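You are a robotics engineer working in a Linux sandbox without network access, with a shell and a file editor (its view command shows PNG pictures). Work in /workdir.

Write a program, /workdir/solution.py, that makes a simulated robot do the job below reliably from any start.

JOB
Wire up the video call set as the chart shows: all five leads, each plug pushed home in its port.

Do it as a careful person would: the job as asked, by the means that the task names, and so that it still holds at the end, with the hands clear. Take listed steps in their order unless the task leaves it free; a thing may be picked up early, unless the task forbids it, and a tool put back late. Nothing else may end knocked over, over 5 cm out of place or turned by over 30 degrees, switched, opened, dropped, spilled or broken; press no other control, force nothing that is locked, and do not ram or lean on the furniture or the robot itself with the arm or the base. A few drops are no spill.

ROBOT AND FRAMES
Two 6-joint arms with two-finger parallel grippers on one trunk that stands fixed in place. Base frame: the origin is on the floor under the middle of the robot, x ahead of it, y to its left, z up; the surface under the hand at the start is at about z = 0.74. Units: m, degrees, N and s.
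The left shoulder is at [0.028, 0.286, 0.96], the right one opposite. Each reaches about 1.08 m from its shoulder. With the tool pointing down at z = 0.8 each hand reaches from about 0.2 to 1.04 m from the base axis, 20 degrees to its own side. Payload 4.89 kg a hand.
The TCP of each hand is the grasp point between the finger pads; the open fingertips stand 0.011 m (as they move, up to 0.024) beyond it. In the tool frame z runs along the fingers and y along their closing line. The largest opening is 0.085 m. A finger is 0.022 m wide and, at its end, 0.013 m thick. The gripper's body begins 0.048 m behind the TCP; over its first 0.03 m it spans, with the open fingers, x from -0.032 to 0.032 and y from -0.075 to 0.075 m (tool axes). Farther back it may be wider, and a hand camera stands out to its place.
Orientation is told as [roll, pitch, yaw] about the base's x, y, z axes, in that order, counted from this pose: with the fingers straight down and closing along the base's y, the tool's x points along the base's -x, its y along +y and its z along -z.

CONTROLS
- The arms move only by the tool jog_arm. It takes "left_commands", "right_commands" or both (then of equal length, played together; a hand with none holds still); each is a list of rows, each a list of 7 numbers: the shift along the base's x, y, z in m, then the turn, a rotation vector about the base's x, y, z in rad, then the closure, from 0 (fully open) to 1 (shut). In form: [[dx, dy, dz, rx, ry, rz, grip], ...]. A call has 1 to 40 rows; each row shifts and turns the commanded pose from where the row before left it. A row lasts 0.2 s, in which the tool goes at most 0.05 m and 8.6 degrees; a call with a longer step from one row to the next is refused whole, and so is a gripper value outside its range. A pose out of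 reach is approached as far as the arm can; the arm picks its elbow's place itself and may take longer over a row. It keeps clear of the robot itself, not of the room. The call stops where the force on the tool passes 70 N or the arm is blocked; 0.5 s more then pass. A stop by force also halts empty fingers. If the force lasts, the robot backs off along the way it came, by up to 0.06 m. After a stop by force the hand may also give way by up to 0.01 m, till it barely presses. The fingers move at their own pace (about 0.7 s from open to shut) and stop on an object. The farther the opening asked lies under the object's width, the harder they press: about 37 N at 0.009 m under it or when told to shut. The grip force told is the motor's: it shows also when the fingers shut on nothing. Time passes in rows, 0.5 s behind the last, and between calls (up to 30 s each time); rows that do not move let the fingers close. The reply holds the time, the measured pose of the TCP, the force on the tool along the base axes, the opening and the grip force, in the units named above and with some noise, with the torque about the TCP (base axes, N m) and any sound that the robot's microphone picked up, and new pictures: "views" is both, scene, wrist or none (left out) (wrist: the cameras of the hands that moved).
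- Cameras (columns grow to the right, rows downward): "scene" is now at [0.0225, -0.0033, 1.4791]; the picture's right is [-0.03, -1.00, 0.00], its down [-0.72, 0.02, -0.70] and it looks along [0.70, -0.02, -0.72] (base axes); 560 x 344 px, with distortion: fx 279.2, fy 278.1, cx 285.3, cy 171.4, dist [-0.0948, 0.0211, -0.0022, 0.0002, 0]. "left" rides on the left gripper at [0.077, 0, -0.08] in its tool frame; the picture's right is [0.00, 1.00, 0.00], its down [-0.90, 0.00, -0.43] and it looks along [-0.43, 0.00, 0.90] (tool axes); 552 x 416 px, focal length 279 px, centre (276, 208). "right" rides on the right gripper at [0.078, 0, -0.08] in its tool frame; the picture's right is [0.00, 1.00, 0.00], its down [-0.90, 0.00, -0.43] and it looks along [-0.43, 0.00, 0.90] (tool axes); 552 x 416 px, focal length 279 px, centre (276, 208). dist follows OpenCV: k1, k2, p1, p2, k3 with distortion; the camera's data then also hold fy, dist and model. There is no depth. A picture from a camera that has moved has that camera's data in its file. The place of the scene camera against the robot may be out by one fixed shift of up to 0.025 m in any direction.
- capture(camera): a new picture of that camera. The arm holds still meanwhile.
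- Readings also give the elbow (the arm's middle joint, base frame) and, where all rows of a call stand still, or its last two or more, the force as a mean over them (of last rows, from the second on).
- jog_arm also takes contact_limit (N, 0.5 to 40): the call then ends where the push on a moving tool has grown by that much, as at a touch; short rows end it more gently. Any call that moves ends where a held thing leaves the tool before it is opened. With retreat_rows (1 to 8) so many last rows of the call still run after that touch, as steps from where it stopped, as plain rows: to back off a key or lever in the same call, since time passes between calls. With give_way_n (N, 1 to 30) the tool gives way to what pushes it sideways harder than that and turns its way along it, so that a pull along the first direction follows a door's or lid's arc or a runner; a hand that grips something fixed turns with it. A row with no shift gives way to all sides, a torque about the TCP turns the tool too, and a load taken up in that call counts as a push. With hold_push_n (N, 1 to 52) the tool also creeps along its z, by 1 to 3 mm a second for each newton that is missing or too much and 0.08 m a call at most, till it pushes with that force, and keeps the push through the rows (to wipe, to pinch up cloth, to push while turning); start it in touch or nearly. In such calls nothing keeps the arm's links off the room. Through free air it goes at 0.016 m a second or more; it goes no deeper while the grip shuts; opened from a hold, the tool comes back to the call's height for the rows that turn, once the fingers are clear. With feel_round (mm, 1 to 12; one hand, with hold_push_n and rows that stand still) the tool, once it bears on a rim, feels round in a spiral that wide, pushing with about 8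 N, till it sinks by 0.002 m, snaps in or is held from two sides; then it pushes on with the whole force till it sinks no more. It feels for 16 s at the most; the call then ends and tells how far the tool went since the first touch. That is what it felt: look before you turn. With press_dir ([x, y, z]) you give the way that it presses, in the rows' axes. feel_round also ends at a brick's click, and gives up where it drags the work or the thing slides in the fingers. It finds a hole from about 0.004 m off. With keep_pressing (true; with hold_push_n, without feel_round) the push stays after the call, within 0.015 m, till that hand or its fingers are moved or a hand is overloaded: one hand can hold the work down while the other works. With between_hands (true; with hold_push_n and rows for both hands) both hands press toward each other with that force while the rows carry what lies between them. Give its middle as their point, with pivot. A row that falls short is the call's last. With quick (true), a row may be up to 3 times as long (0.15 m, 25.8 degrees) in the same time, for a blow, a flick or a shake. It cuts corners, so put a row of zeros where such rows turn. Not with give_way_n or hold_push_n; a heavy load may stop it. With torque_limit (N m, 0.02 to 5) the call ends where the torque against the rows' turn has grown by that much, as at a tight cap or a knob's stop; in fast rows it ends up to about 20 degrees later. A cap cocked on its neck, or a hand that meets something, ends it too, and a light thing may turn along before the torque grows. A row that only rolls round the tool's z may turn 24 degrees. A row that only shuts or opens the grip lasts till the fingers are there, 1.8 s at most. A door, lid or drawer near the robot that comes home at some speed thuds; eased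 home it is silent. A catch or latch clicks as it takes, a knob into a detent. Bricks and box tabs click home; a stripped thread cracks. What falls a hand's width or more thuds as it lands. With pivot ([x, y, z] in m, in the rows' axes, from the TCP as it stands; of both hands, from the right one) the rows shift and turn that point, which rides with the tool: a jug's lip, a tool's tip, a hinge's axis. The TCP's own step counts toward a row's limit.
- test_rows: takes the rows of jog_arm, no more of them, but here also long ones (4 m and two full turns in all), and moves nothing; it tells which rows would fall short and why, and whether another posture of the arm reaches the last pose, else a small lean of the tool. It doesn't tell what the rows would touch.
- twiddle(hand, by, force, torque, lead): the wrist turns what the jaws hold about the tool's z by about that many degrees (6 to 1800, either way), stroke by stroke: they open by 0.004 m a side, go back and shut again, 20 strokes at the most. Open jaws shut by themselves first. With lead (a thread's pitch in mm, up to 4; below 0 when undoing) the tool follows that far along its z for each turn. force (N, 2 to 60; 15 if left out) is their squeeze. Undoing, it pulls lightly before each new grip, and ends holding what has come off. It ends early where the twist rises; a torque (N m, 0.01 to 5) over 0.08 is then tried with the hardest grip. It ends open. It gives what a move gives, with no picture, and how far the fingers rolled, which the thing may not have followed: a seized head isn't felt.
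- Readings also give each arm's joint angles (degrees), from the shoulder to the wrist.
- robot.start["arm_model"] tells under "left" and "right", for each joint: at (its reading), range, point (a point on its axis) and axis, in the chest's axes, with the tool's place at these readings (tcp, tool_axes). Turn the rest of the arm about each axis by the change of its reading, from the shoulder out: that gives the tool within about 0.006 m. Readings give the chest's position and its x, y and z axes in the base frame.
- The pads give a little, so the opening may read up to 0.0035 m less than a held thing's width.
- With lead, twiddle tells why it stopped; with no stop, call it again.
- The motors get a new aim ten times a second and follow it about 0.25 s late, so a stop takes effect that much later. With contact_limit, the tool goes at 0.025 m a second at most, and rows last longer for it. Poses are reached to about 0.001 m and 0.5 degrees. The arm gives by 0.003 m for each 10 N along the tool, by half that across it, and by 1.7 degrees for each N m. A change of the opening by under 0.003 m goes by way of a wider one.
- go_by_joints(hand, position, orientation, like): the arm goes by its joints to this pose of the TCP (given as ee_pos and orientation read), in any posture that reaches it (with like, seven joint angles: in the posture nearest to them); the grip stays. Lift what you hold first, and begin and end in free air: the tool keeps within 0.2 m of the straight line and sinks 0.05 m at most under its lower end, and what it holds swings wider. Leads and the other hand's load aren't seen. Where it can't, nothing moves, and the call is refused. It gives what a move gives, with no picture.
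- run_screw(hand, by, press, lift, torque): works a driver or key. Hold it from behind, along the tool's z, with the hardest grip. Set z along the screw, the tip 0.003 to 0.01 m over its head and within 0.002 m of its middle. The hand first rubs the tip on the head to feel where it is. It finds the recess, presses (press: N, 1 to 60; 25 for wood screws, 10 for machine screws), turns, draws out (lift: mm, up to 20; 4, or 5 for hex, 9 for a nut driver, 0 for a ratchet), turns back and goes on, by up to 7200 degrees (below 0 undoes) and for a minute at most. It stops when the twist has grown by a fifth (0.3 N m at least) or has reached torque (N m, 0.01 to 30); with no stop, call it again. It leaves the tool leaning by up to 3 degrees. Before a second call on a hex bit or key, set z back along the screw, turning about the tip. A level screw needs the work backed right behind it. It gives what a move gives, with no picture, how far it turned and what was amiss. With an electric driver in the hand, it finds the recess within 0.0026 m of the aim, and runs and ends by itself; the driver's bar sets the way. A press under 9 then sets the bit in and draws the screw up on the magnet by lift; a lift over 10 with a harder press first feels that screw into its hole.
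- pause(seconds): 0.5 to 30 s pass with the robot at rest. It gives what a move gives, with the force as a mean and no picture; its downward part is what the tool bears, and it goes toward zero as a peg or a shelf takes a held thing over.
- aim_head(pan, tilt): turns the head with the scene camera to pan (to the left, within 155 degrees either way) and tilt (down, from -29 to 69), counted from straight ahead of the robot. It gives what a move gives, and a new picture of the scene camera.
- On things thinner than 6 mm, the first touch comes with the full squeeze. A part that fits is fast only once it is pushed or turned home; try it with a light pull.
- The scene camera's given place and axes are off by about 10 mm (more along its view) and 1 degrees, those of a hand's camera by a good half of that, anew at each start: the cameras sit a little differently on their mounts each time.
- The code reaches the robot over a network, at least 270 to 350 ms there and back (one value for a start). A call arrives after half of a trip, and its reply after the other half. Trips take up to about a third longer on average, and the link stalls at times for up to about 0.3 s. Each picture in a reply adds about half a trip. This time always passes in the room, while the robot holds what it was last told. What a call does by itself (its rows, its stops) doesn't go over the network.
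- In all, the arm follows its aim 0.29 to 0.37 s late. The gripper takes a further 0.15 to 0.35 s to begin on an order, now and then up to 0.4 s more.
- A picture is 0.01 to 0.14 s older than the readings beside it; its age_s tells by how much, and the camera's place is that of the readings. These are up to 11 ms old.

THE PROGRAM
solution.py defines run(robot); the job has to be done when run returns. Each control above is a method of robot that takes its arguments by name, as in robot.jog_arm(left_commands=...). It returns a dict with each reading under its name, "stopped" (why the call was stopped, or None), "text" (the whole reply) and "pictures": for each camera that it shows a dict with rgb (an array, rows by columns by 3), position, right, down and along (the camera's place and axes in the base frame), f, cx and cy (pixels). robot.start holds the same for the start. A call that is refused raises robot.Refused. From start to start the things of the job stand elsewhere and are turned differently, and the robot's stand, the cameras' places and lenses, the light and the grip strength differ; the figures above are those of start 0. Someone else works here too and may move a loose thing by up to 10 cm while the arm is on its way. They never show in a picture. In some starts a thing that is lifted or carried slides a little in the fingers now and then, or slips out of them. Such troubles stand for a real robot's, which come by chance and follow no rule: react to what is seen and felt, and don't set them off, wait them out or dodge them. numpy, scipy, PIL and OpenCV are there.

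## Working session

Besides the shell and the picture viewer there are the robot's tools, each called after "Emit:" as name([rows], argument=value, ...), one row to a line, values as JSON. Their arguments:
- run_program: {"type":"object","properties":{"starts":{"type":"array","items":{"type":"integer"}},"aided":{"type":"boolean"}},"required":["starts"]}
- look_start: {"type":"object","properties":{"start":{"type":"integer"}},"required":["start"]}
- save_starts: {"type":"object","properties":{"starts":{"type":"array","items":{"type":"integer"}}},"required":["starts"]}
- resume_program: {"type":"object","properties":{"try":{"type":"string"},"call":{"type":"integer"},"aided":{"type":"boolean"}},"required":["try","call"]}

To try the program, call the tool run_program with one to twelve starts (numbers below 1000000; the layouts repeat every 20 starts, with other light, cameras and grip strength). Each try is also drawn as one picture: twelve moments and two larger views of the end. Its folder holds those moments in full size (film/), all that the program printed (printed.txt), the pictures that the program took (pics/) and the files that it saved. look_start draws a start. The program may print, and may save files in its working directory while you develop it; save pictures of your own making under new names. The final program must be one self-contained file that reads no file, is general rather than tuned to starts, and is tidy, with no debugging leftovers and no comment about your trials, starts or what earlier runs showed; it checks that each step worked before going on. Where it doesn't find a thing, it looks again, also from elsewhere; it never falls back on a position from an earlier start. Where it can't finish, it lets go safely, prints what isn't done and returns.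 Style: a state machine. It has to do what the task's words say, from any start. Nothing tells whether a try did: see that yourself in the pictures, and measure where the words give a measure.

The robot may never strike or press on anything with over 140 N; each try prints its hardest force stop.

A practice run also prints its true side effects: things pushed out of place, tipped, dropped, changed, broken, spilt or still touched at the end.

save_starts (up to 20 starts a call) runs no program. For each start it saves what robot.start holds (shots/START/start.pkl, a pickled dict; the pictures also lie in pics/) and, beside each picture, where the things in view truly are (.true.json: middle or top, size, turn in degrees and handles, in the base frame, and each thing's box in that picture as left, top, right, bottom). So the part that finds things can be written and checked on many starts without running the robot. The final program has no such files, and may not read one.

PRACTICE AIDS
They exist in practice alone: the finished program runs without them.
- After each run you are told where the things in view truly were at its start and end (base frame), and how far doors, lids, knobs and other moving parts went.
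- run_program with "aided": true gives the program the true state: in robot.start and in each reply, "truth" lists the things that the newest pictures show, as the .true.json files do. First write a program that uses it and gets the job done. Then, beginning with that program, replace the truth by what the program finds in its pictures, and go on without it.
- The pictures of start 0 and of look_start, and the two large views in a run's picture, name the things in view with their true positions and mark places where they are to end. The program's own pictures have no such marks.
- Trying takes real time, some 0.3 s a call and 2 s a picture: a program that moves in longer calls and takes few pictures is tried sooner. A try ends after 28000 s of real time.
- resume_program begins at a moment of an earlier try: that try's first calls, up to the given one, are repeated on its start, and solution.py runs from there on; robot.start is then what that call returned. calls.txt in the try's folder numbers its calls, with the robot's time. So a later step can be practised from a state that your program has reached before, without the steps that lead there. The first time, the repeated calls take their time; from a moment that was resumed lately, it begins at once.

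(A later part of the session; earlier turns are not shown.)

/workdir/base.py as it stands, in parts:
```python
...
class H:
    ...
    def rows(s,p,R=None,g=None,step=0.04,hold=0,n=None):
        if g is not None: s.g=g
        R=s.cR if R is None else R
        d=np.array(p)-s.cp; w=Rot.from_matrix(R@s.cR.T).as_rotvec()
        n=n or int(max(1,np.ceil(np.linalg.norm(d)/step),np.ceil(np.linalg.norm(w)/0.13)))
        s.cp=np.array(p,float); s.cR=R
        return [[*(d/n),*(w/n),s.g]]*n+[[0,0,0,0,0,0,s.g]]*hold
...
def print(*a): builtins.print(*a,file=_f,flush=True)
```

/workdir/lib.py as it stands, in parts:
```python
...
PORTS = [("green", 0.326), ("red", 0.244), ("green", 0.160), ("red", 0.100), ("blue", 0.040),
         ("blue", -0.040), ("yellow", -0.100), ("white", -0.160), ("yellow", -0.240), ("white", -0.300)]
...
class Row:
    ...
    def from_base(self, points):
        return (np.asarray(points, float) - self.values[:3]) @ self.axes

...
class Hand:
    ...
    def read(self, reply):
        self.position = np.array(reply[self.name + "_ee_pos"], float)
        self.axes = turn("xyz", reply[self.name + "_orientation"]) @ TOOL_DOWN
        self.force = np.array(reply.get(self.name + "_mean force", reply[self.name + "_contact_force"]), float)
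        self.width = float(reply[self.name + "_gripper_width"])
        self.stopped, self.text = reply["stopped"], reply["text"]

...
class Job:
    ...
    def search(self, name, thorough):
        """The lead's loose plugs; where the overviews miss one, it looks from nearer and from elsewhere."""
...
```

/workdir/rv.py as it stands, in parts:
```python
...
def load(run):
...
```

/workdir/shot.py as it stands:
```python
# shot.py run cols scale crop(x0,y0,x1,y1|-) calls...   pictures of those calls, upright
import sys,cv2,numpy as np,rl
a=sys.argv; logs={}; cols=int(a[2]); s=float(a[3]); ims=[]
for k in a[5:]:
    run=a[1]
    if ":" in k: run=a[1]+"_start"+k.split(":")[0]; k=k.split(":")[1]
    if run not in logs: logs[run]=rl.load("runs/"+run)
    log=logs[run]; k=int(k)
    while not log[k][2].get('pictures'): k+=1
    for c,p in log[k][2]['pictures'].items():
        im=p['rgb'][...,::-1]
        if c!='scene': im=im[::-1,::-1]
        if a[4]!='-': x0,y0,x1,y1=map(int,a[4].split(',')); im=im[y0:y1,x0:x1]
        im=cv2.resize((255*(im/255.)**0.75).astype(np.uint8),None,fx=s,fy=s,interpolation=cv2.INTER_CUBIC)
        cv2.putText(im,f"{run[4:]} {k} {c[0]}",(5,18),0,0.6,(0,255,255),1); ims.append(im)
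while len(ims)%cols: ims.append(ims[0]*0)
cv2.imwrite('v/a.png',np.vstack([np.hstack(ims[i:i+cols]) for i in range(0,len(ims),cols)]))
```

```bash
cd /workdir; for s in 14 17 19; do echo == $s; grep -E "^(overview|inspect)" runs/017_start$s/dbg.txt | head -24 | cut -c1-330 | sed -E 's/ q[0-9.]+//g; s/ -> (INSPECT|APPROACH)//'; done
```

```text
== 14
overview #23-26 seated | 0 g[-105 144] y-11; 1 r[-120 326] y24; 2 g[-117 85] y-15; 3 r[-96 271] y24; 4 b[-140 35] y6; 5 b[-133 -25] y6; 6 y[-68 -210] y-11; 7 w[-78 -72] y33; 8 y[-63 -271] y-11; 9 w[-55 -131] y32 
inspect #27-28 port 1 l r[-120 327] y24 try 1 CARRY tilt 15 yaw 24 shift -2 clr 1.0 
overview #40-43 seated 1 | 0 g[-101 143] y-12; 2 g[-115 85] y-14; 3 r[-90 269] y45; 4 b[-140 35] y6; 5 b[-133 -24] y6; 6 y[-69 -210] y-10; 7 w[-78 -72] y33; 8 y[-63 -271] y-11; 9 w[-55 -131] y31 
inspect #44-45 port 0 l g[-103 143] y-13 try 1 CARRY tilt 15 yaw -13 shift -2 clr 1.0 
overview #57-60 seated 01 | 2 g[-113 89] y-48; 3 r[-25 273] y14; 4 b[-140 35] y6; 5 b[-134 -24] y6; 6 y[-69 -210] y-11; 7 w[-78 -72] y34; 8 y[-63 -271] y-10; 9 w[-55 -131] y32 
inspect #61-62 port 8 r y[-65 -271] y-10 try 1 CARRY tilt 15 yaw -10 shift -2 clr 1.0 
overview #74-77 seated 018 | 2 g[-113 88] y-49; 3 r[-25 272] y13; 4 b[-140 35] y6; 5 b[-134 -25] y6; 6 y[-57 -210] y-20; 7 w[-78 -73] y33; 9 w[-55 -132] y31 
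inspect #78-80 port 9 r w[-56 -132] y29 try 1 CARRY tilt 15 yaw 29 shift -2 clr 1.0 
overview #92-95 seated 0189 | 2 g[-113 89] y-48; 3 r[-24 273] y13; 4 b[-141 35] y6; 5 b[-134 -25] y7; 6 y[-37 -220] y31; 7 w[-79 -73] y37 
inspect #96-98 port 7 r w[-79 -74] y38 try 1 CARRY tilt 15 yaw 38 shift -2 clr 1.0 
overview #110-113 seated 01789 | 2 g[-115 90] y-49; 3 r[-26 274] y13; 4 b[-141 36] y6; 5 b[-135 -24] y6; 6 y[-36 -219] y32 
inspect #114-116 port 2 l g[-112 90] y-48 try 1 CARRY tilt 15 yaw -48 shift -2 clr 1.0 
overview #128-131 seated 012789 | 3 r[-24 272] y13; 4 b[-141 36] y6; 5 b[-134 -24] y7; 6 y[-35 -219] y34 
inspect #132-134 port 5 r b[-135 -26] y6 try 1 CARRY tilt 15 yaw 6 shift -2 clr 1.0 
overview #146-149 seated 0125789 | 3 r[-24 274] y13; 4 b[-138 40] y18; 6 y[-36 -219] y34 
inspect #150-152 port 4 l b[-138 37] y17 try 1 CARRY tilt 15 yaw 17 shift -2 clr 1.0 
overview #164-167 seated 01245789 | 3 r[-24 274] y13; 6 y[-36 -220] y33 
inspect #168-170 port 3 l r[-25 274] y13 try 1 PULL_CLEAR tilt 0 yaw -11 shift -54 clr 0.0 entry [8. 16.] 
overview #184-195 seated 0245789 | 1 r[-38 219] y-20; 3 r[-44 161] y-7; 6 y[-35 -218] y34 
inspect #196-197 port 1 l r[-40 220] y-19 try 1 CARRY tilt 15 yaw -19 shift -2 clr 1.0 
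overview #209-215 seated 01245789 | 3 r[-40 156] y1; 6 y[-36 -219] y35 
inspect #216-217 -> OVERVIEW port 3 l r[-39 159] y-1 try 0 
overview #218-227 seated 01245789 | 6 y[-35 -220] y33 
inspect #228-230 port 6 r y[-37 -219] y33 try 1 PULL_CLEAR tilt 0 yaw 37 shift -53 clr 0.0 entry [-12. 16.] 
== 17
overview #23-26 seated | 0 g[-52 214] y5; 1 r[-171 208] y-17; 2 g[-47 154] y4; 3 r[-188 149] y-16; 4 b[-69 70] y-16; 5 b[-85 12] y-16; 6 y[-66 -199] y10; 7 w[-130 -50] y-20; 8 y[-56 -259] y9; 9 w[-151 -106] y-20 
inspect #27-28 port 8 r y[-56 -259] y10 try 1 CARRY tilt 15 yaw 10 shift -2 clr 1.0 
overview #40-43 seated 8 | 0 g[-52 214] y5; 1 r[-171 208] y-17; 2 g[-47 154] y4; 3 r[-188 149] y-17; 4 b[-68 72] y-16; 5 b[-84 14] y-16; 6 y[-65 -197] y5; 7 w[-129 -48] y-20; 9 w[-150 -104] y-21 
inspect #44-46 port 9 r w[-151 -105] y-21 try 1 CARRY tilt 15 yaw -21 shift -2 clr 1.0 
overview #58-61 seated 89 | 0 g[-53 214] y5; 1 r[-171 208] y-17; 2 g[-48 155] y4; 3 r[-188 150] y-16; 4 b[-68 72] y-15; 5 b[-86 14] y-17; 6 y[-65 -197] y4; 7 w[-123 -52] y53 
inspect #62-64 port 6 r y[-65 -198] y4 try 1 CARRY tilt 15 yaw 4 shift -2 clr 1.0 
overview #76-79 seated 689 | 0 g[-52 213] y5; 1 r[-171 207] y-16; 2 g[-47 153] y4; 3 r[-188 148] y-16; 4 b[-69 72] y-15; 5 b[-84 15] y-16; 7 w[-123 -51] y56 
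inspect #80-82 port 7 r w[-122 -54] y56 try 1 CARRY tilt 15 yaw 56 shift -2 clr 1.0 
overview #94-97 seated 6789 | 0 g[-52 214] y5; 1 r[-171 208] y-17; 2 g[-48 154] y4; 3 r[-187 149] y-16; 4 b[-67 72] y-15; 5 b[-84 14] y-17 
inspect #98-100 port 5 r b[-83 13] y-15 try 1 CARRY tilt 15 yaw -15 shift -2 clr 1.0 
overview #112-115 seated 56789 | 0 g[-52 216] y5; 1 r[-171 209] y-17; 2 g[-47 156] y5; 3 r[-187 150] y-16; 4 b[-66 72] y1 
inspect #116-118 port 4 l b[-67 72] y1 try 1 CARRY tilt 15 yaw 1 shift -2 clr 1.0 
overview #130-133 seated 456789 | 0 g[-51 214] y5; 1 r[-170 207] y-17; 2 g[-46 154] y5; 3 r[-186 149] y-16 
inspect #134-136 port 3 l r[-187 149] y-16 try 1 CARRY tilt 8 yaw -16 shift -2 clr 4.5 entry [12. 20.] 
overview #153-156 seated 3456789 | 0 g[-52 213] y3; 1 r[-169 204] y-12; 2 g[-43 152] y25 
inspect #157-158 port 0 l g[-51 214] y3 try 1 CARRY tilt 15 yaw 3 shift -2 clr 1.0 
overview #170-173 seated 03456789 | 1 r[-138 256] y44; 2 g[-29 114] y10 
inspect #174-175 port 1 l r[-138 255] y44 try 1 CARRY tilt 15 yaw 44 shift -2 clr 4.5 entry [0. 0.] 
overview #191-199 seated 013456789 | 2 g[-28 112] y-1 
inspect #200-201 port 2 l g[-28 112] y-1 try 1 PULL_CLEAR tilt 0 yaw -5 shift -54 clr 0.0 entry [0. 16.] 
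overview #212-218 seated 013456789 | 2 g[-32 90] y-19 
inspect #219-220 -> OVERVIEW port 2 l g[-32 90] y-20 try 1 
overview #221-229 seated 013456789 | 2 g[-32 91] y-19 
inspect #230-231 -> OVERVIEW port 2 l g[-33 91] y-20 try 2 
== 19
overview #23-26 seated | 0 g[-63 175] y4; 1 r[-87 311] y10; 2 g[-61 115] y3; 3 r[-77 252] y10; 4 b[-157 53] y22; 5 b[-135 -2] y21; 6 y[-104 -226] y-27; 7 w[-177 -74] y15; 8 y[-136 -277] y-35; 9 w[-185 -124] y17 
inspect #27-28 port 1 l r[-86 312] y10 try 1 CARRY tilt 15 yaw 10 shift -2 clr 1.0 
overview #40-43 seated 1 | 0 g[-63 175] y3; 2 g[-59 115] y3; 3 r[-53 247] y23; 4 b[-156 54] y22; 5 b[-134 -1] y22; 6 y[-102 -225] y-28; 7 w[-176 -73] y15; 8 y[-135 -276] y-34; 9 w[-184 -123] y17 
inspect #44-45 port 0 l g[-64 175] y4 try 1 CARRY tilt 15 yaw 4 shift -2 clr 1.0 
overview #57-60 seated 01 | 2 g[-57 120] y-25; 3 r[-53 246] y23; 4 b[-156 54] y21; 5 b[-134 -1] y22; 6 y[-102 -225] y-27; 7 w[-176 -73] y15; 8 y[-135 -276] y-34; 9 w[-184 -123] y17 
inspect #61-63 port 2 l g[-55 119] y-25 try 1 CARRY tilt 15 yaw -25 shift -2 clr 1.0 
overview #75-78 seated 012 | 3 r[-52 247] y23; 4 b[-156 53] y22; 5 b[-134 -3] y22; 6 y[-102 -227] y-27; 7 w[-176 -75] y16; 8 y[-134 -278] y-33; 9 w[-184 -125] y17 
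inspect #79-80 port 8 r y[-135 -277] y-32 try 1 CARRY tilt 15 yaw -32 shift -2 clr 1.0 
overview #92-95 seated 0128 | 3 r[-53 247] y23; 4 b[-157 54] y22; 5 b[-135 -2] y22; 6 y[-95 -226] y-47; 7 w[-177 -74] y15; 9 w[-178 -128] y29 
inspect #96-98 port 9 r w[-177 -128] y30 try 1 CARRY tilt 8 yaw 30 shift -2 clr 4.5 entry [0. 4.] 
overview #114-117 seated 01289 | 3 r[-54 247] y23; 4 b[-156 53] y22; 5 b[-134 -3] y22; 6 y[-59 -227] y-38; 7 w[-173 -76] y51 
inspect #118-120 port 6 r y[-59 -225] y-38 try 1 CARRY tilt 22 yaw -38 shift -2 clr 4.5 entry [12. 16.] back 
overview #134-137 seated 01289 | 3 r[-53 248] y23; 4 b[-157 54] y21; 5 b[-135 -1] y22; 6 y[-45 -229] y-15; 7 w[-173 -75] y64 
inspect #138-140 port 7 r w[-172 -77] y64 try 1 CARRY tilt 15 yaw 64 shift -2 clr 1.0 
overview #152-155 seated 012789 | 3 r[-51 247] y23; 4 b[-157 53] y21; 5 b[-135 -2] y23; 6 y[-45 -229] y-16 
inspect #156-158 port 5 r b[-135 -4] y22 try 1 CARRY tilt 15 yaw 22 shift -2 clr 1.0 
overview #170-173 seated 0125789 | 3 r[-52 247] y23; 4 b[-155 56] y35; 6 y[-45 -228] y-15 
inspect #174-176 port 4 l b[-154 56] y35 try 1 CARRY tilt 15 yaw 35 shift -2 clr 1.0 
overview #188-191 seated 01245789 | 3 r[-53 247] y23; 6 y[-46 -230] y-16 
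inspect #192-194 port 3 l r[-53 246] y23 try 1 PULL_CLEAR tilt 0 yaw 19 shift -55 clr 0.0 entry [8. -12.] 
overview #207-210 seated 01245789 | 3 r[-56 185] y0; 6 y[-44 -229] y-16 
inspect #211-213 port 3 l r[-57 185] y0 try 1 SET_DOWN tilt 15 yaw 0 shift -18 clr 1.0 entry [8. 0.] 
overview #229-232 seated 01245789 | 3 r[-71 126] y-26; 6 y[-45 -230] y-16 
inspect #233-235 port 3 l r[-71 125] y-26 try 1 SET_DOWN tilt 0 yaw -26 shift 12 clr 1.0 
```

```bash
cd /workdir; python3 shot.py 017 3 1 - 14:24 14:26 14:41 14:58 14:170 14:185
```

```text
(no output)
```

View /workdir/v/a.png

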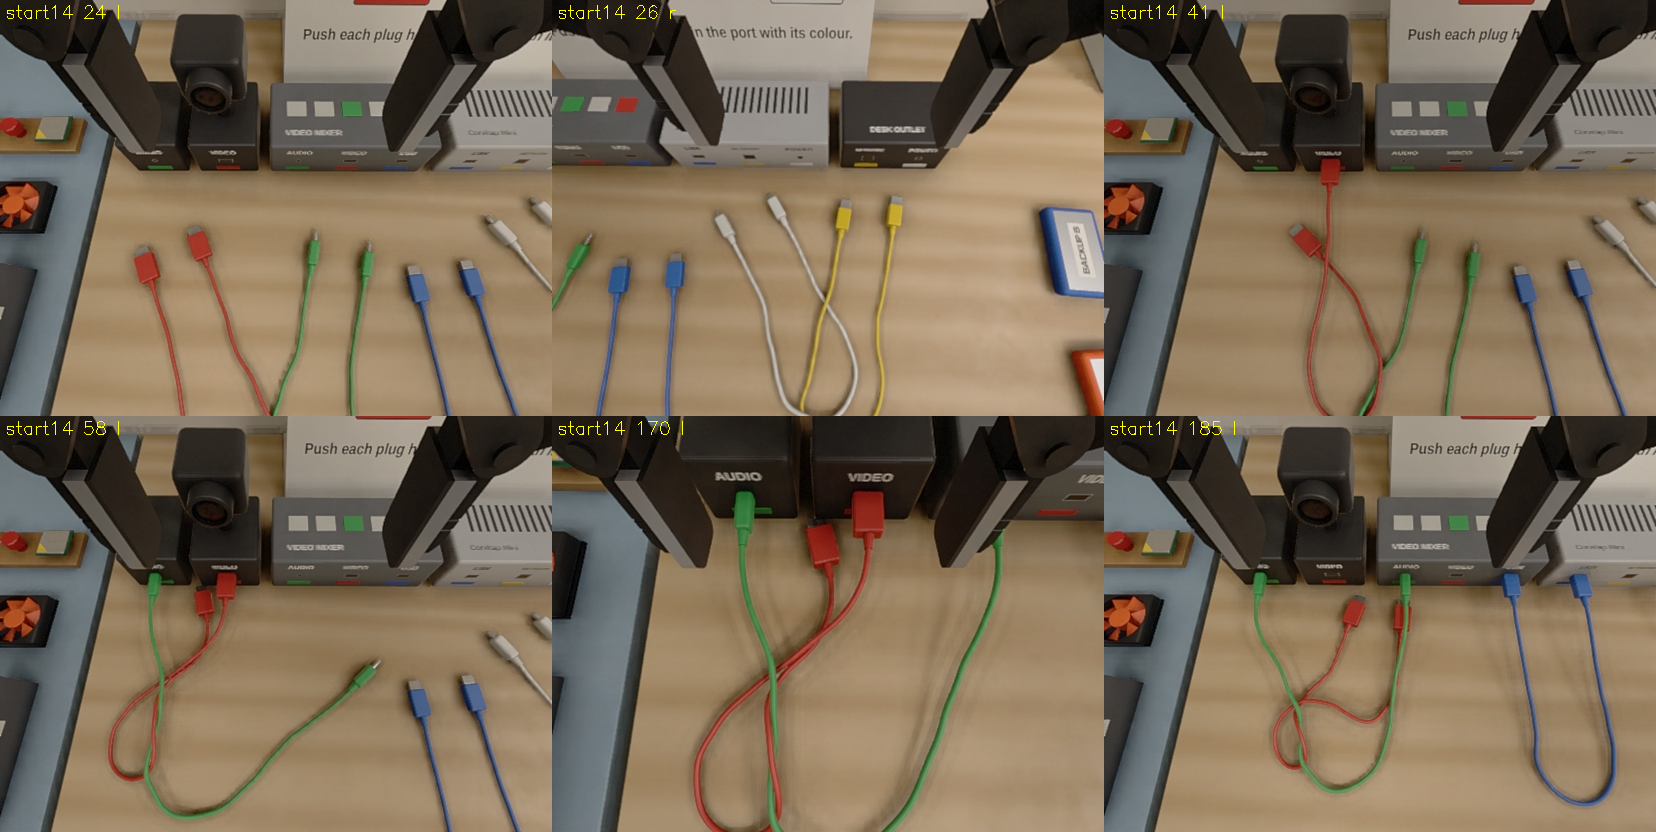

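```bash
cd /workdir; for d in runs/014_start{0,1,2,3} runs/016_start{4,5,6,7,8,9,10,11} runs/017_start{12..19}; do echo -n "${d##*start}: "; grep -m1 -E "^overview" $d/dbg.txt | sed -E 's/ q[0-9.]+//g; s/.*\| //; s/ y(-?[0-9]+)/\1/g; s/[0-9] ([a-z])\[/\1[/g'; done; cat t_drag.py | head -40
```

```text
0: g[-154 174]-3; r[-92 298]-26; g[-155 100]-14; r[-118 244]-26; b[-79 138]1; b[-75 78]-6; y[-163 -122]4; w[-63 -99]5; y[-162 -183]9; w[-52 -158]6 
1: g[-62 167]29; r[-125 338]-12; g[-32 115]29; r[-138 280]-12; b[-85 38]14; b[-70 -23]14; y[-198 -242]24; w[-75 -103]30; y[-177 -293]22; w[-44 -155]30 
2: g[-45 202]6; r[-168 259]4; g[-40 142]3; r[-164 199]3; b[-90 18]18; b[-82 -41]21; y[-34 -204]-27; w[-127 -100]1; y[-61 -257]-27; w[-115 -156]-2 
3: g[-73 145]-8; r[-78 349]17; g[-81 82]-6; r[-60 292]17; b[-63 -35]27; b[-24 -82]32; y[-50 -241]18; w[-156 -116]19; y[-30 -298]18; w[-138 -172]18 
4: g[-77 74]1; r[-102 304]-6; g[-77 13]0; r[-108 245]-5; b[-155 73]-6; b[-160 14]-6; y[-212 -189]28; w[-58 -135]14; y[-183 -242]29; w[-42 -194]15 
5: g[-145 152]16; r[-191 277]33; g[-129 94]12; r[-162 223]30; b[-83 41]1; b[-82 -19]2; y[-198 -217]-11; w[-76 -65]33; y[-205 -277]-8; w[-44 -115]32 
6: g[-127 169]-33; r[-93 325]-20; g[-160 119]-34; r[-114 269]-20; b[-108 43]-31; b[-139 -9]-31; y[-87 -223]-3; w[-166 -92]-1; y[-91 -283]-4; w[-168 -152]-1 
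7: g[-124 195]3; r[-54 338]-17; g[-121 134]2; r[-71 281]-17; b[-41 44]7; b[-34 -15]6; y[-51 -264]-33; w[-79 -53]-2; y[-85 -314]-36; w[-81 -112]-2 
8: g[-151 145]27; r[-94 273]29; g[-125 89]28; r[-65 221]29; b[-101 20]4; b[-101 -38]1; y[-66 -278]33; w[-51 -114]-1; y[-34 -328]33; w[-51 -174]-1 
9: g[-77 229]31; r[-160 306]-5; g[-48 176]30; r[-165 246]-5; b[-144 68]-8; b[-142 22]-4; y[-186 -122]15; w[-36 -15]-2; y[-170 -180]15; w[-37 -75]-1 
10: g[-27 242]-25; r[-120 283]2; g[-52 187]-24; r[-119 223]1; b[-91 10]-4; b[-95 -50]-3; y[-190 -195]19; w[-186 -87]18; y[-171 -252]18; w[-166 -143]20 
11: g[-162 148]19; r[-50 285]-29; g[-175 47]-26; r[-79 232]-30; b[-49 6]13; b[-32 -51]15; y[-114 -269]-3; w[-126 20]-10; y[-118 -329]-4; w[-137 -39]-15 
12: g[-32 263]-16; r[-110 319]-7; g[-50 206]-16; r[-118 259]-7; b[-87 33]34; b[-51 -15]33; y[-174 -246]27; w[-58 -104]8; y[-147 -301]26; w[-52 -163]3 
13: g[-106 175]31; r[-44 284]-12; g[-75 124]31; r[-56 225]-12; b[-163 54]33; b[-134 7]34; y[-28 -270]-30; w[-42 1]13; y[-58 -322]-33; w[-28 -57]12 
14: g[-105 144]-11; r[-120 326]24; g[-117 85]-15; r[-96 271]24; b[-140 35]6; b[-133 -25]6; y[-68 -210]-11; w[-78 -72]33; y[-63 -271]-11; w[-55 -131]32 
15: g[-33 224]-20; r[-23 344]-5; g[-54 167]-20; r[-38 287]-15; b[-130 29]6; b[-124 -31]5; y[-110 -257]6; w[-87 -112]19; y[-104 -316]6; w[-68 -169]20 
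16: g[-73 221]23; r[-191 292]24; g[-50 165]22; r[-166 237]24; b[-26 21]-5; b[-32 -39]-6; y[-246 -196]34; w[-68 -141]-22; y[-213 -246]34; w[-91 -197]-22 
17: g[-52 214]5; r[-171 208]-17; g[-47 154]4; r[-188 149]-16; b[-69 70]-16; b[-85 12]-16; y[-66 -199]10; w[-130 -50]-20; y[-56 -259]9; w[-151 -106]-20 
18: g[-131 183]3; r[-94 280]-9; g[-129 126]5; r[-103 220]-9; b[-95 31]-33; b[-132 -16]-31; y[-161 -212]10; w[-82 -93]20; y[-149 -272]12; w[-60 -149]21 
19: g[-63 175]4; r[-87 311]10; g[-61 115]3; r[-77 252]10; b[-157 53]22; b[-135 -2]21; y[-104 -226]-27; w[-177 -74]15; y[-136 -277]-35; w[-185 -124]17 
import re,glob,numpy as np,pickle
from lib import PORTS
np.set_printoptions(precision=2,suppress=True,linewidth=200)
P=[];O=[]
for d in sorted(glob.glob('runs/01[467]_start*')):
    L=[l for l in open(d+'/dbg.txt').read().split('\n') if not l.startswith(' ')]
    prev=None; ep=[]
    for l in L:
        if l.startswith('overview') and '|' in l:
            cur={int(m[1]):(m[2],float(m[3]),float(m[4]),float(m[5]),float(m[6])) for m in re.finditer(r'(\d) (\w)\[(-?\d+) (-?\d+)\] y(-?\d+) q([\d.]+)',l)}
            if prev and [e.split()[0] for e in ep]==['inspect','approach','grasp','carry','insert','release']:
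                p=int(re.search(r'port (\d)',ep[0])[1]); A=prev[p]
                for i,b in prev.items():
                    if i==p or i not in cur or min(b[4],cur[i][4])<0.6 or min(b[2],cur[i][2])<-430: continue
                    rec=(d[5:],p,i,A[1:4],PORTS[p][1]*1e3,b[1:4],cur[i][1:4])
                    (P if b[0]==A[0] else O).append(rec)
            prev=cur; ep=[]
        else: ep.append(l)
pickle.dump((P,O),open('v/drag.pkl','wb'))
A=np.array([r[3] for r in P]); T=np.array([r[4] for r in P]); B=np.array([r[5] for r in P]); B2=np.array([r[6] for r in P])
dA=np.c_[-15-A[:,0],T-A[:,1],-A[:,2]]; dB=B2-B; side=np.sign(B[:,1]-A[:,1])
print(len(P))
o=np.argsort(dA[:,1]*side)
for k in o: print('A x%4d yaw%4d | dAy toward B %4d | B x%4d -> %4d  dBy away %4d  yaw %4d -> %4d'%(A[k,0],A[k,2]*side[k],dA[k,1]*side[k],B[k,0],B2[k,0],dB[k,1]*side[k],B[k,2]*side[k],B2[k,2]*side[k])) if k%2==0 else 0
X=np.c_[np.ones(len(P)),dA[:,0],dA[:,1]*side,dA[:,2]*side,B[:,0]-A[:,0]]
for name,y in (('dx',dB[:,0]),('dy',dB[:,1]*side)):
    c=np.linalg.lstsq(X,y,rcond=None)[0]; print(name,c,'sd',y.std().round(1),'res',(y-X@c).std().round(1))
d=np.array([np.hypot(*(np.array(r[6])-r[5])[:2]) for r in O]); print('others',len(O),[(t,(d>t).sum()) for t in (10,20,40,60)])
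```

```bash
cd /workdir; cat > t_drag2.py <<'E'
import re,glob,numpy as np,sys
from lib import PORTS
grp=lambda i:0 if i<4 else 1 if i<6 else 2
n={}
for d in sorted(sum([glob.glob('runs/%s_start*'%r) for r in sys.argv[1:]],[])):
    L=[l for l in open(d+'/dbg.txt').read().split('\n') if not l.startswith(' ')]
    prev=None; ep=[]
    for l in L:
        if l.startswith('overview') and '|' in l:
            cur={int(m[1]):(m[2],float(m[3]),float(m[4]),float(m[5]),float(m[6])) for m in re.finditer(r'(\d) (\w)\[(-?\d+) (-?\d+)\] y(-?\d+) q([\d.]+)',l)}
            if prev and [e.split()[0] for e in ep]==['inspect','approach','grasp','carry','insert','release']:
                p=int(re.search(r'port (\d)',ep[0])[1]); A=prev[p]
                for i,b in prev.items():
                    if i==p or i not in cur or b[0]==A[0]: continue
                    half=sum(v[0]==b[0] for v in prev.values())==1
                    mv=np.hypot(cur[i][1]-b[1],cur[i][2]-b[2])
                    key=('same' if grp(i)==grp(p) else 'other','half' if half else 'both'); n.setdefault(key,[]).append(mv)
                    if mv>14: print(d[5:],'carry',p,A[:4],'moved',i,key,b[1:4],'->',cur[i][1:4])
            prev=cur; ep=[]
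        else: ep.append(l)
for k,v in n.items(): print(k,len(v),[(t,int((np.array(v)>t).sum())) for t in (10,20,40)])
E
python3 t_drag2.py 013 014 016 017
```

```text
016_start5 carry 6 ('y', -197.0, -218.0, -9.0) moved 7 ('same', 'half') (-74.0, -66.0, 42.0) -> (-14.0, -19.0, 51.0)
016_start5 carry 8 ('y', -196.0, -286.0, -61.0) moved 7 ('same', 'half') (-14.0, -19.0, 51.0) -> (-225.0, -466.0, 3.0)
016_start5 carry 1 ('r', -188.0, 277.0, 58.0) moved 0 ('same', 'half') (-89.0, 212.0, 22.0) -> (-49.0, 242.0, -168.0)
016_start6 carry 2 ('g', -157.0, 121.0, -54.0) moved 3 ('same', 'half') (-61.0, 235.0, 9.0) -> (-240.0, -454.0, -177.0)
016_start6 carry 8 ('y', -90.0, -283.0, -3.0) moved 3 ('other', 'half') (-240.0, -454.0, -177.0) -> (-17.0, 227.0, 4.0)
016_start6 carry 7 ('w', -161.0, -95.0, 57.0) moved 6 ('same', 'half') (-84.0, -221.0, -16.0) -> (-62.0, -209.0, -6.0)
016_start9 carry 9 ('w', -38.0, -74.0, -1.0) moved 6 ('same', 'half') (-181.0, -117.0, 57.0) -> (-170.0, -127.0, 59.0)
016_start9 carry 1 ('r', -151.0, 309.0, 57.0) moved 2 ('same', 'half') (-44.0, 180.0, -4.0) -> (-26.0, 175.0, -16.0)
017_start12 carry 3 ('r', -119.0, 260.0, -7.0) moved 2 ('same', 'both') (-50.0, 207.0, -15.0) -> (-26.0, 207.0, 34.0)
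017_start12 carry 0 ('g', -49.0, 251.0, 27.0) moved 1 ('same', 'half') (-97.0, 325.0, 48.0) -> (-68.0, 347.0, 51.0)
017_start13 carry 9 ('w', -72.0, -50.0, 47.0) moved 5 ('other', 'half') (-93.0, -8.0, 48.0) -> (-38.0, -94.0, 42.0)
017_start14 carry 0 ('g', -101.0, 143.0, -12.0) moved 3 ('same', 'half') (-90.0, 269.0, 45.0) -> (-25.0, 273.0, 14.0)
017_start14 carry 9 ('w', -55.0, -132.0, 31.0) moved 6 ('same', 'half') (-57.0, -210.0, -20.0) -> (-37.0, -220.0, 31.0)
017_start15 carry 7 ('w', -85.0, -111.0, 29.0) moved 6 ('same', 'half') (-73.0, -234.0, 156.0) -> (-55.0, -234.0, -18.0)
017_start16 carry 9 ('w', -88.0, -196.0, -21.0) moved 6 ('same', 'half') (-241.0, -174.0, 82.0) -> (-229.0, -191.0, 89.0)
017_start17 carry 0 ('g', -52.0, 213.0, 3.0) moved 1 ('same', 'half') (-169.0, 204.0, -12.0) -> (-138.0, 256.0, 44.0)
017_start18 carry 9 ('w', -61.0, -149.0, 20.0) moved 6 ('same', 'half') (-160.0, -210.0, 11.0) -> (-155.0, -189.0, 38.0)
017_start19 carry 9 ('w', -178.0, -128.0, 29.0) moved 6 ('same', 'half') (-95.0, -226.0, -47.0) -> (-59.0, -227.0, -38.0)
('other', 'both') 412 [(10, 0), (20, 0), (40, 0)]
('same', 'both') 74 [(10, 1), (20, 1), (40, 0)]
('other', 'half') 99 [(10, 2), (20, 2), (40, 2)]
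('same', 'half') 55 [(10, 17), (20, 12), (40, 6)]
```

```bash
cd /workdir; awk '/^inspect #211/{p=1} p' runs/017_start19/dbg.txt | head -40 | cut -c1-200 | sed -E 's/ stops so far.*//'; python3 shot.py 017 4 0.8 - 19:194 19:213 19:216 19:230 19:235 19:238 19:249 19:253
```

```text
inspect #211-213 -> APPROACH port 3 l r[-57 185] y0 q1.03 try 1 SET_DOWN tilt 15 yaw 0 shift -18 clr 1.0 entry [8. 0.] 
approach #214-218 -> GRASP 
grasp #219-222 -> SET_DOWN w20.0 g40 
set_down #223-228 -> OVERVIEW 
overview #229-232 -> INSPECT seated 01245789 | 3 r[-71 126] y-26 q1.04; 6 y[-45 -230] y-16 q0.95 
inspect #233-235 -> APPROACH port 3 l r[-71 125] y-26 q0.96 try 1 SET_DOWN tilt 0 yaw -26 shift 12 clr 1.0 
approach #236-238 -> GRASP 
grasp #239-240 -> SET_DOWN w19.8 g41 
set_down #241-246 -> OVERVIEW 
     #247 [-98.4 191.2 236.3] F [0.8 0.3 -0.1] w85.1 heard: thud
overview #247-250 -> INSPECT seated 01245789 | 3 r[-41 138] y-22 q0.99; 6 y[-44 -230] y-16 q0.96 
inspect #251-253 -> APPROACH port 3 l r[-41 138] y-23 q0.97 try 1 PULL_CLEAR tilt 0 yaw -23 shift -45 clr 0.0 entry [-8. -16.] 
approach #254-257 -> GRASP 
     #258 [-82.4 154.8 28.5] F [0.2 -0.7 2.4] w12.1 stopped in row 5 (left hand): the force on the tool changed by as much as was asked; the c
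grasp #258-260 -> OVERVIEW w12.1 g0 
overview #261-264 -> INSPECT seated 01245789 | 3 r[-40 140] y-22 q0.98; 6 y[-45 -228] y-15 q0.94 
inspect #265-267 -> APPROACH port 3 l r[-40 140] y-22 q0.96 try 2 PULL_CLEAR tilt 0 yaw -26 shift -75 clr 0.0 entry [-8. -16.] 
approach #268-271 -> GRASP 
     #272 [-110. 169.3 29. ] F [-0.1 0.4 1.8] w12.1 stopped in row 5 (left hand): the force on the tool changed by as much as was asked; the c
grasp #272-274 -> OVERVIEW w12.1 g0 
overview #275-278 -> INSPECT seated 01245789 | 3 r[-41 141] y-24 q0.93; 6 y[-45 -228] y-15 q0.96 
inspect #279-281 -> APPROACH port 6 r y[-46 -229] y-15 q0.89 try 2 PULL_CLEAR tilt 0 yaw -7 shift -63 clr 0.0 entry [0. -16.] 
approach #282-285 -> GRASP 
grasp #286-287 -> PULL_CLEAR w2.6 g41 
     #291 [-193.5 -146.8 31.2] F [2.4 -0.7 0.3] w2.6 stopped in row 30 (right hand): the force on the tool changed by as much as was asked; the
pull_clear #288-294 -> OVERVIEW 
     #295 [-100.2 -190.4 235.3] F [-0.7 -0.8 -0.3] w85.1 heard: pop
   gap 7 #299-304 None
overview #295-304 -> INSPECT seated 0124589 | 3 r[-40 142] y-24 q0.94; 6 y[-119 -151] y18 q1.00; 7 w[-101 -90] y55 q1.04 
inspect #305-307 -> APPROACH port 7 r w[-101 -92] y54 q1.05 try 1 CARRY tilt 15 yaw 54 shift -2 clr 1.0 
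approach #308-310 -> GRASP 
     #311 [-105.9 -100.1 26.8] F [-0.2 0.3 0.9] w19.6 stopped in row 5 (right hand): the force on the tool changed by as much as was asked; the 
grasp #311-313 -> CARRY w12.0 g41 
carry #314-316 -> INSERT w12.0 g41 
     #317 [-24.5 -160.1 51.3] F [-0.3 0.6 -1.7] w12.0 heard: snap stopped in row 13 (right hand): the force on the tool changed by as much as was asked; the
insert #317-317 -> RELEASE at [-1.9 0. -0.4] 
release #318-319 -> OVERVIEW 
overview #320-323 -> INSPECT seated 01245789 | 3 r[-40 142] y-23 q0.95; 6 y[-118 -153] y17 q0.96 
inspect #324-326 -> APPROACH port 6 r y[-119 -153] y18 q1.02 try 1 CARRY tilt 8 yaw 18 shift -2 clr 4.5 entry [-4. 20.] 
approach #327-331 -> GRASP 
```

View /workdir/v/a.png

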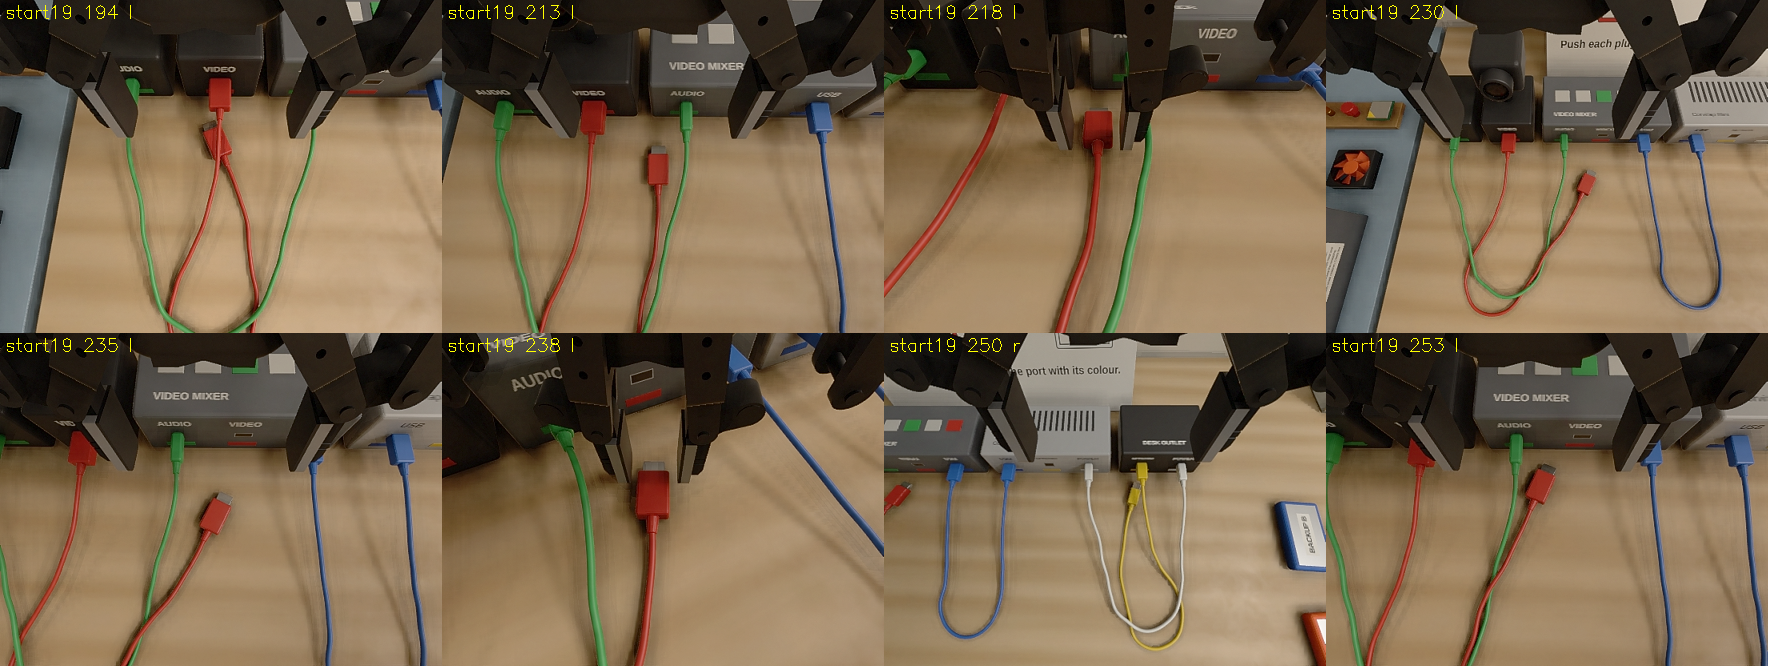

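```bash
cd /workdir; cat > calls.py <<'E'
# calls.py run a b : readings of calls a..b in the row's frame
import sys
from rv import *
get=load(sys.argv[1]); a,b=int(sys.argv[2]),int(sys.argv[3]); row=get(max(get.recs)).row
for n in range(a,b+1):
    name,kw,rep=get.raw[n]
    if name!='jog_arm': print(n,name,kw); continue
    h='left' if 'left_commands' in kw else 'right'; rows=np.array(kw[h+'_commands'])
    print(n,h[0],len(rows),'d',rows[:,:3].sum(0)*1e3,'g%.2f'%rows[-1,6],'at',row.from_base(rep[h+'_ee_pos'])*1e3,'o',np.round(rep[h+'_orientation']),'F',np.array(rep[h+'_contact_force']),'w%.1f'%(rep[h+'_gripper_width']*1e3),'g%.0f'%rep[h+'_finger_force'],(rep['stopped'] or '')[:30],[l for l in rep['text'].split('\n') if 'heard' in l] or '')
E
python3 calls.py 017_start19 236 247; python3 calls.py 017_start19 283 295; python3 shot.py 017 3 1 - 19:248 19:281 19:296
```

```text
236 l 8 d [-10.2  -5.8 -10.5] g0.67 at [-59.8 120.8 100.6] o [  0.   0. -26.] F [-0.4  0.2  0.1] w27.6 g0  
237 l 14 d [ -0.2  -0.2 -63.7] g0.67 at [-60.4 119.1  36.9] o [  0.   0. -26.] F [-0.7  0.   0. ] w27.6 g0  
238 capture {'camera': 'left'}
239 l 5 d [ -0.1   0.2 -11. ] g0.67 at [-60.6 119.2  25.9] o [  0.   0. -26.] F [-0.2 -0.2 -0.2] w27.6 g0  
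240 l 5 d [0. 0. 0.] g1.00 at [-60.6 119.2  25.9] o [  0.   0. -26.] F [ 0.3 -0.2 -0.6] w19.8 g41  
241 l 7 d [ 0.  0. 60.] g1.00 at [-60.  120.1  83.9] o [  0.   0. -26.] F [-0.3  0.4 -0.1] w19.8 g42  
242 l 5 d [-7.3 -9.5  0.4] g1.00 at [-68.1 109.6  84.4] o [ 0.  0. -0.] F [-1.2 -0.2 -0.9] w19.8 g41  
243 l 13 d [  0.    0.  -59.7] g1.00 at [-66.2 109.   26.5] o [ 0.  0. -0.] F [-0.9 -0.2 -0.6] w19.8 g41  
244 l 4 d [0. 0. 0.] g0.63 at [-66.3 108.9  26.7] o [ 0.  0. -0.] F [1.  0.9 0.2] w32.9 g3  
245 l 5 d [ 0.1 -0.1 40. ] g0.63 at [-67.6 110.7  66. ] o [ 0.  0. -0.] F [0.6 0.2 0.4] w32.9 g3  
246 l 4 d [ 0.   0.  32.2] g0.63 at [-67.6 109.6  98.2] o [ 0.  0. -0.] F [-0.5  0.7 -0.2] w32.9 g3  
247 l 6 d [-32.6  80.3 136.8] g0.00 at [-98.4 191.2 236.3] o [0. 5. 0.] F [ 0.8  0.3 -0.1] w85.1 g0  ['heard: thud']
283 r 15 d [ -0.1  -0.  -65.8] g0.98 at [-106.5 -228.6   33.9] o [-0.  0. -7.] F [0.2 0.3 0.3] w2.4 g0  
284 r 6 d [ 0.1 16.  -0.1] g0.98 at [-106.1 -213.    33.3] o [-0.  0. -7.] F [ 0.3  0.  -0.1] w2.4 g0  
285 r 4 d [0. 0. 0.] g0.86 at [-106.  -213.1   33.3] o [-0.  0. -7.] F [-0.3  0.5 -0.4] w11.8 g0  
286 r 5 d [ 0.   0.2 -9.2] g0.86 at [-105.8 -213.5   24.8] o [-0.  0. -7.] F [ 0.4 -0.1  0.2] w11.8 g0  
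287 r 5 d [0. 0. 0.] g1.00 at [-105.6 -212.9   26.8] o [-0.  0. -7.] F [-0.1 -0.3  0.9] w2.6 g41  
288 r 4 d [0. 0. 5.] g1.00 at [-105.3 -213.4   31.4] o [-0.  0. -7.] F [ 0.3 -0.1 -0.7] w2.6 g41  
289 r 40 d [-32.   23.4   0. ] g1.00 at [-137.8 -189.4   30.2] o [-0.  0. -7.] F [0.4 0.6 0.5] w2.6 g40  
290 r 2 d [-0.8  0.6  0. ] g1.00 at [-138.7 -187.5   30.3] o [-0.  0. -7.] F [0.1 0.3 0.4] w2.6 g41  
291 r 39 d [-76.6  55.6   0. ] g1.00 at [-193.5 -146.8   31.2] o [-0. -0. -7.] F [ 2.4 -0.7  0.3] w2.6 g40 stopped in row 30 (right hand) 
292 r 4 d [0. 0. 0.] g0.83 at [-192.9 -146.5   31.4] o [-0. -0. -7.] F [ 1.7 -1.2 -0.3] w15.0 g0  
293 r 6 d [-0.1  0.1 40. ] g0.83 at [-193.  -147.5   69.7] o [-0. -0. -7.] F [ 3.2 -1.1 -0.6] w15.0 g0  
294 r 3 d [ 0.   0.  27.9] g0.83 at [-191.4 -147.7   96.8] o [-0. -0. -7.] F [ 7.9 -2.1 -1.1] w15.0 g0  
295 r 6 d [ 93.4 -43.4 135.8] g0.00 at [-100.2 -190.4  235.3] o [ 0.  5. -0.] F [-0.7 -0.8 -0.3] w85.1 g0  ['heard: pop']
```

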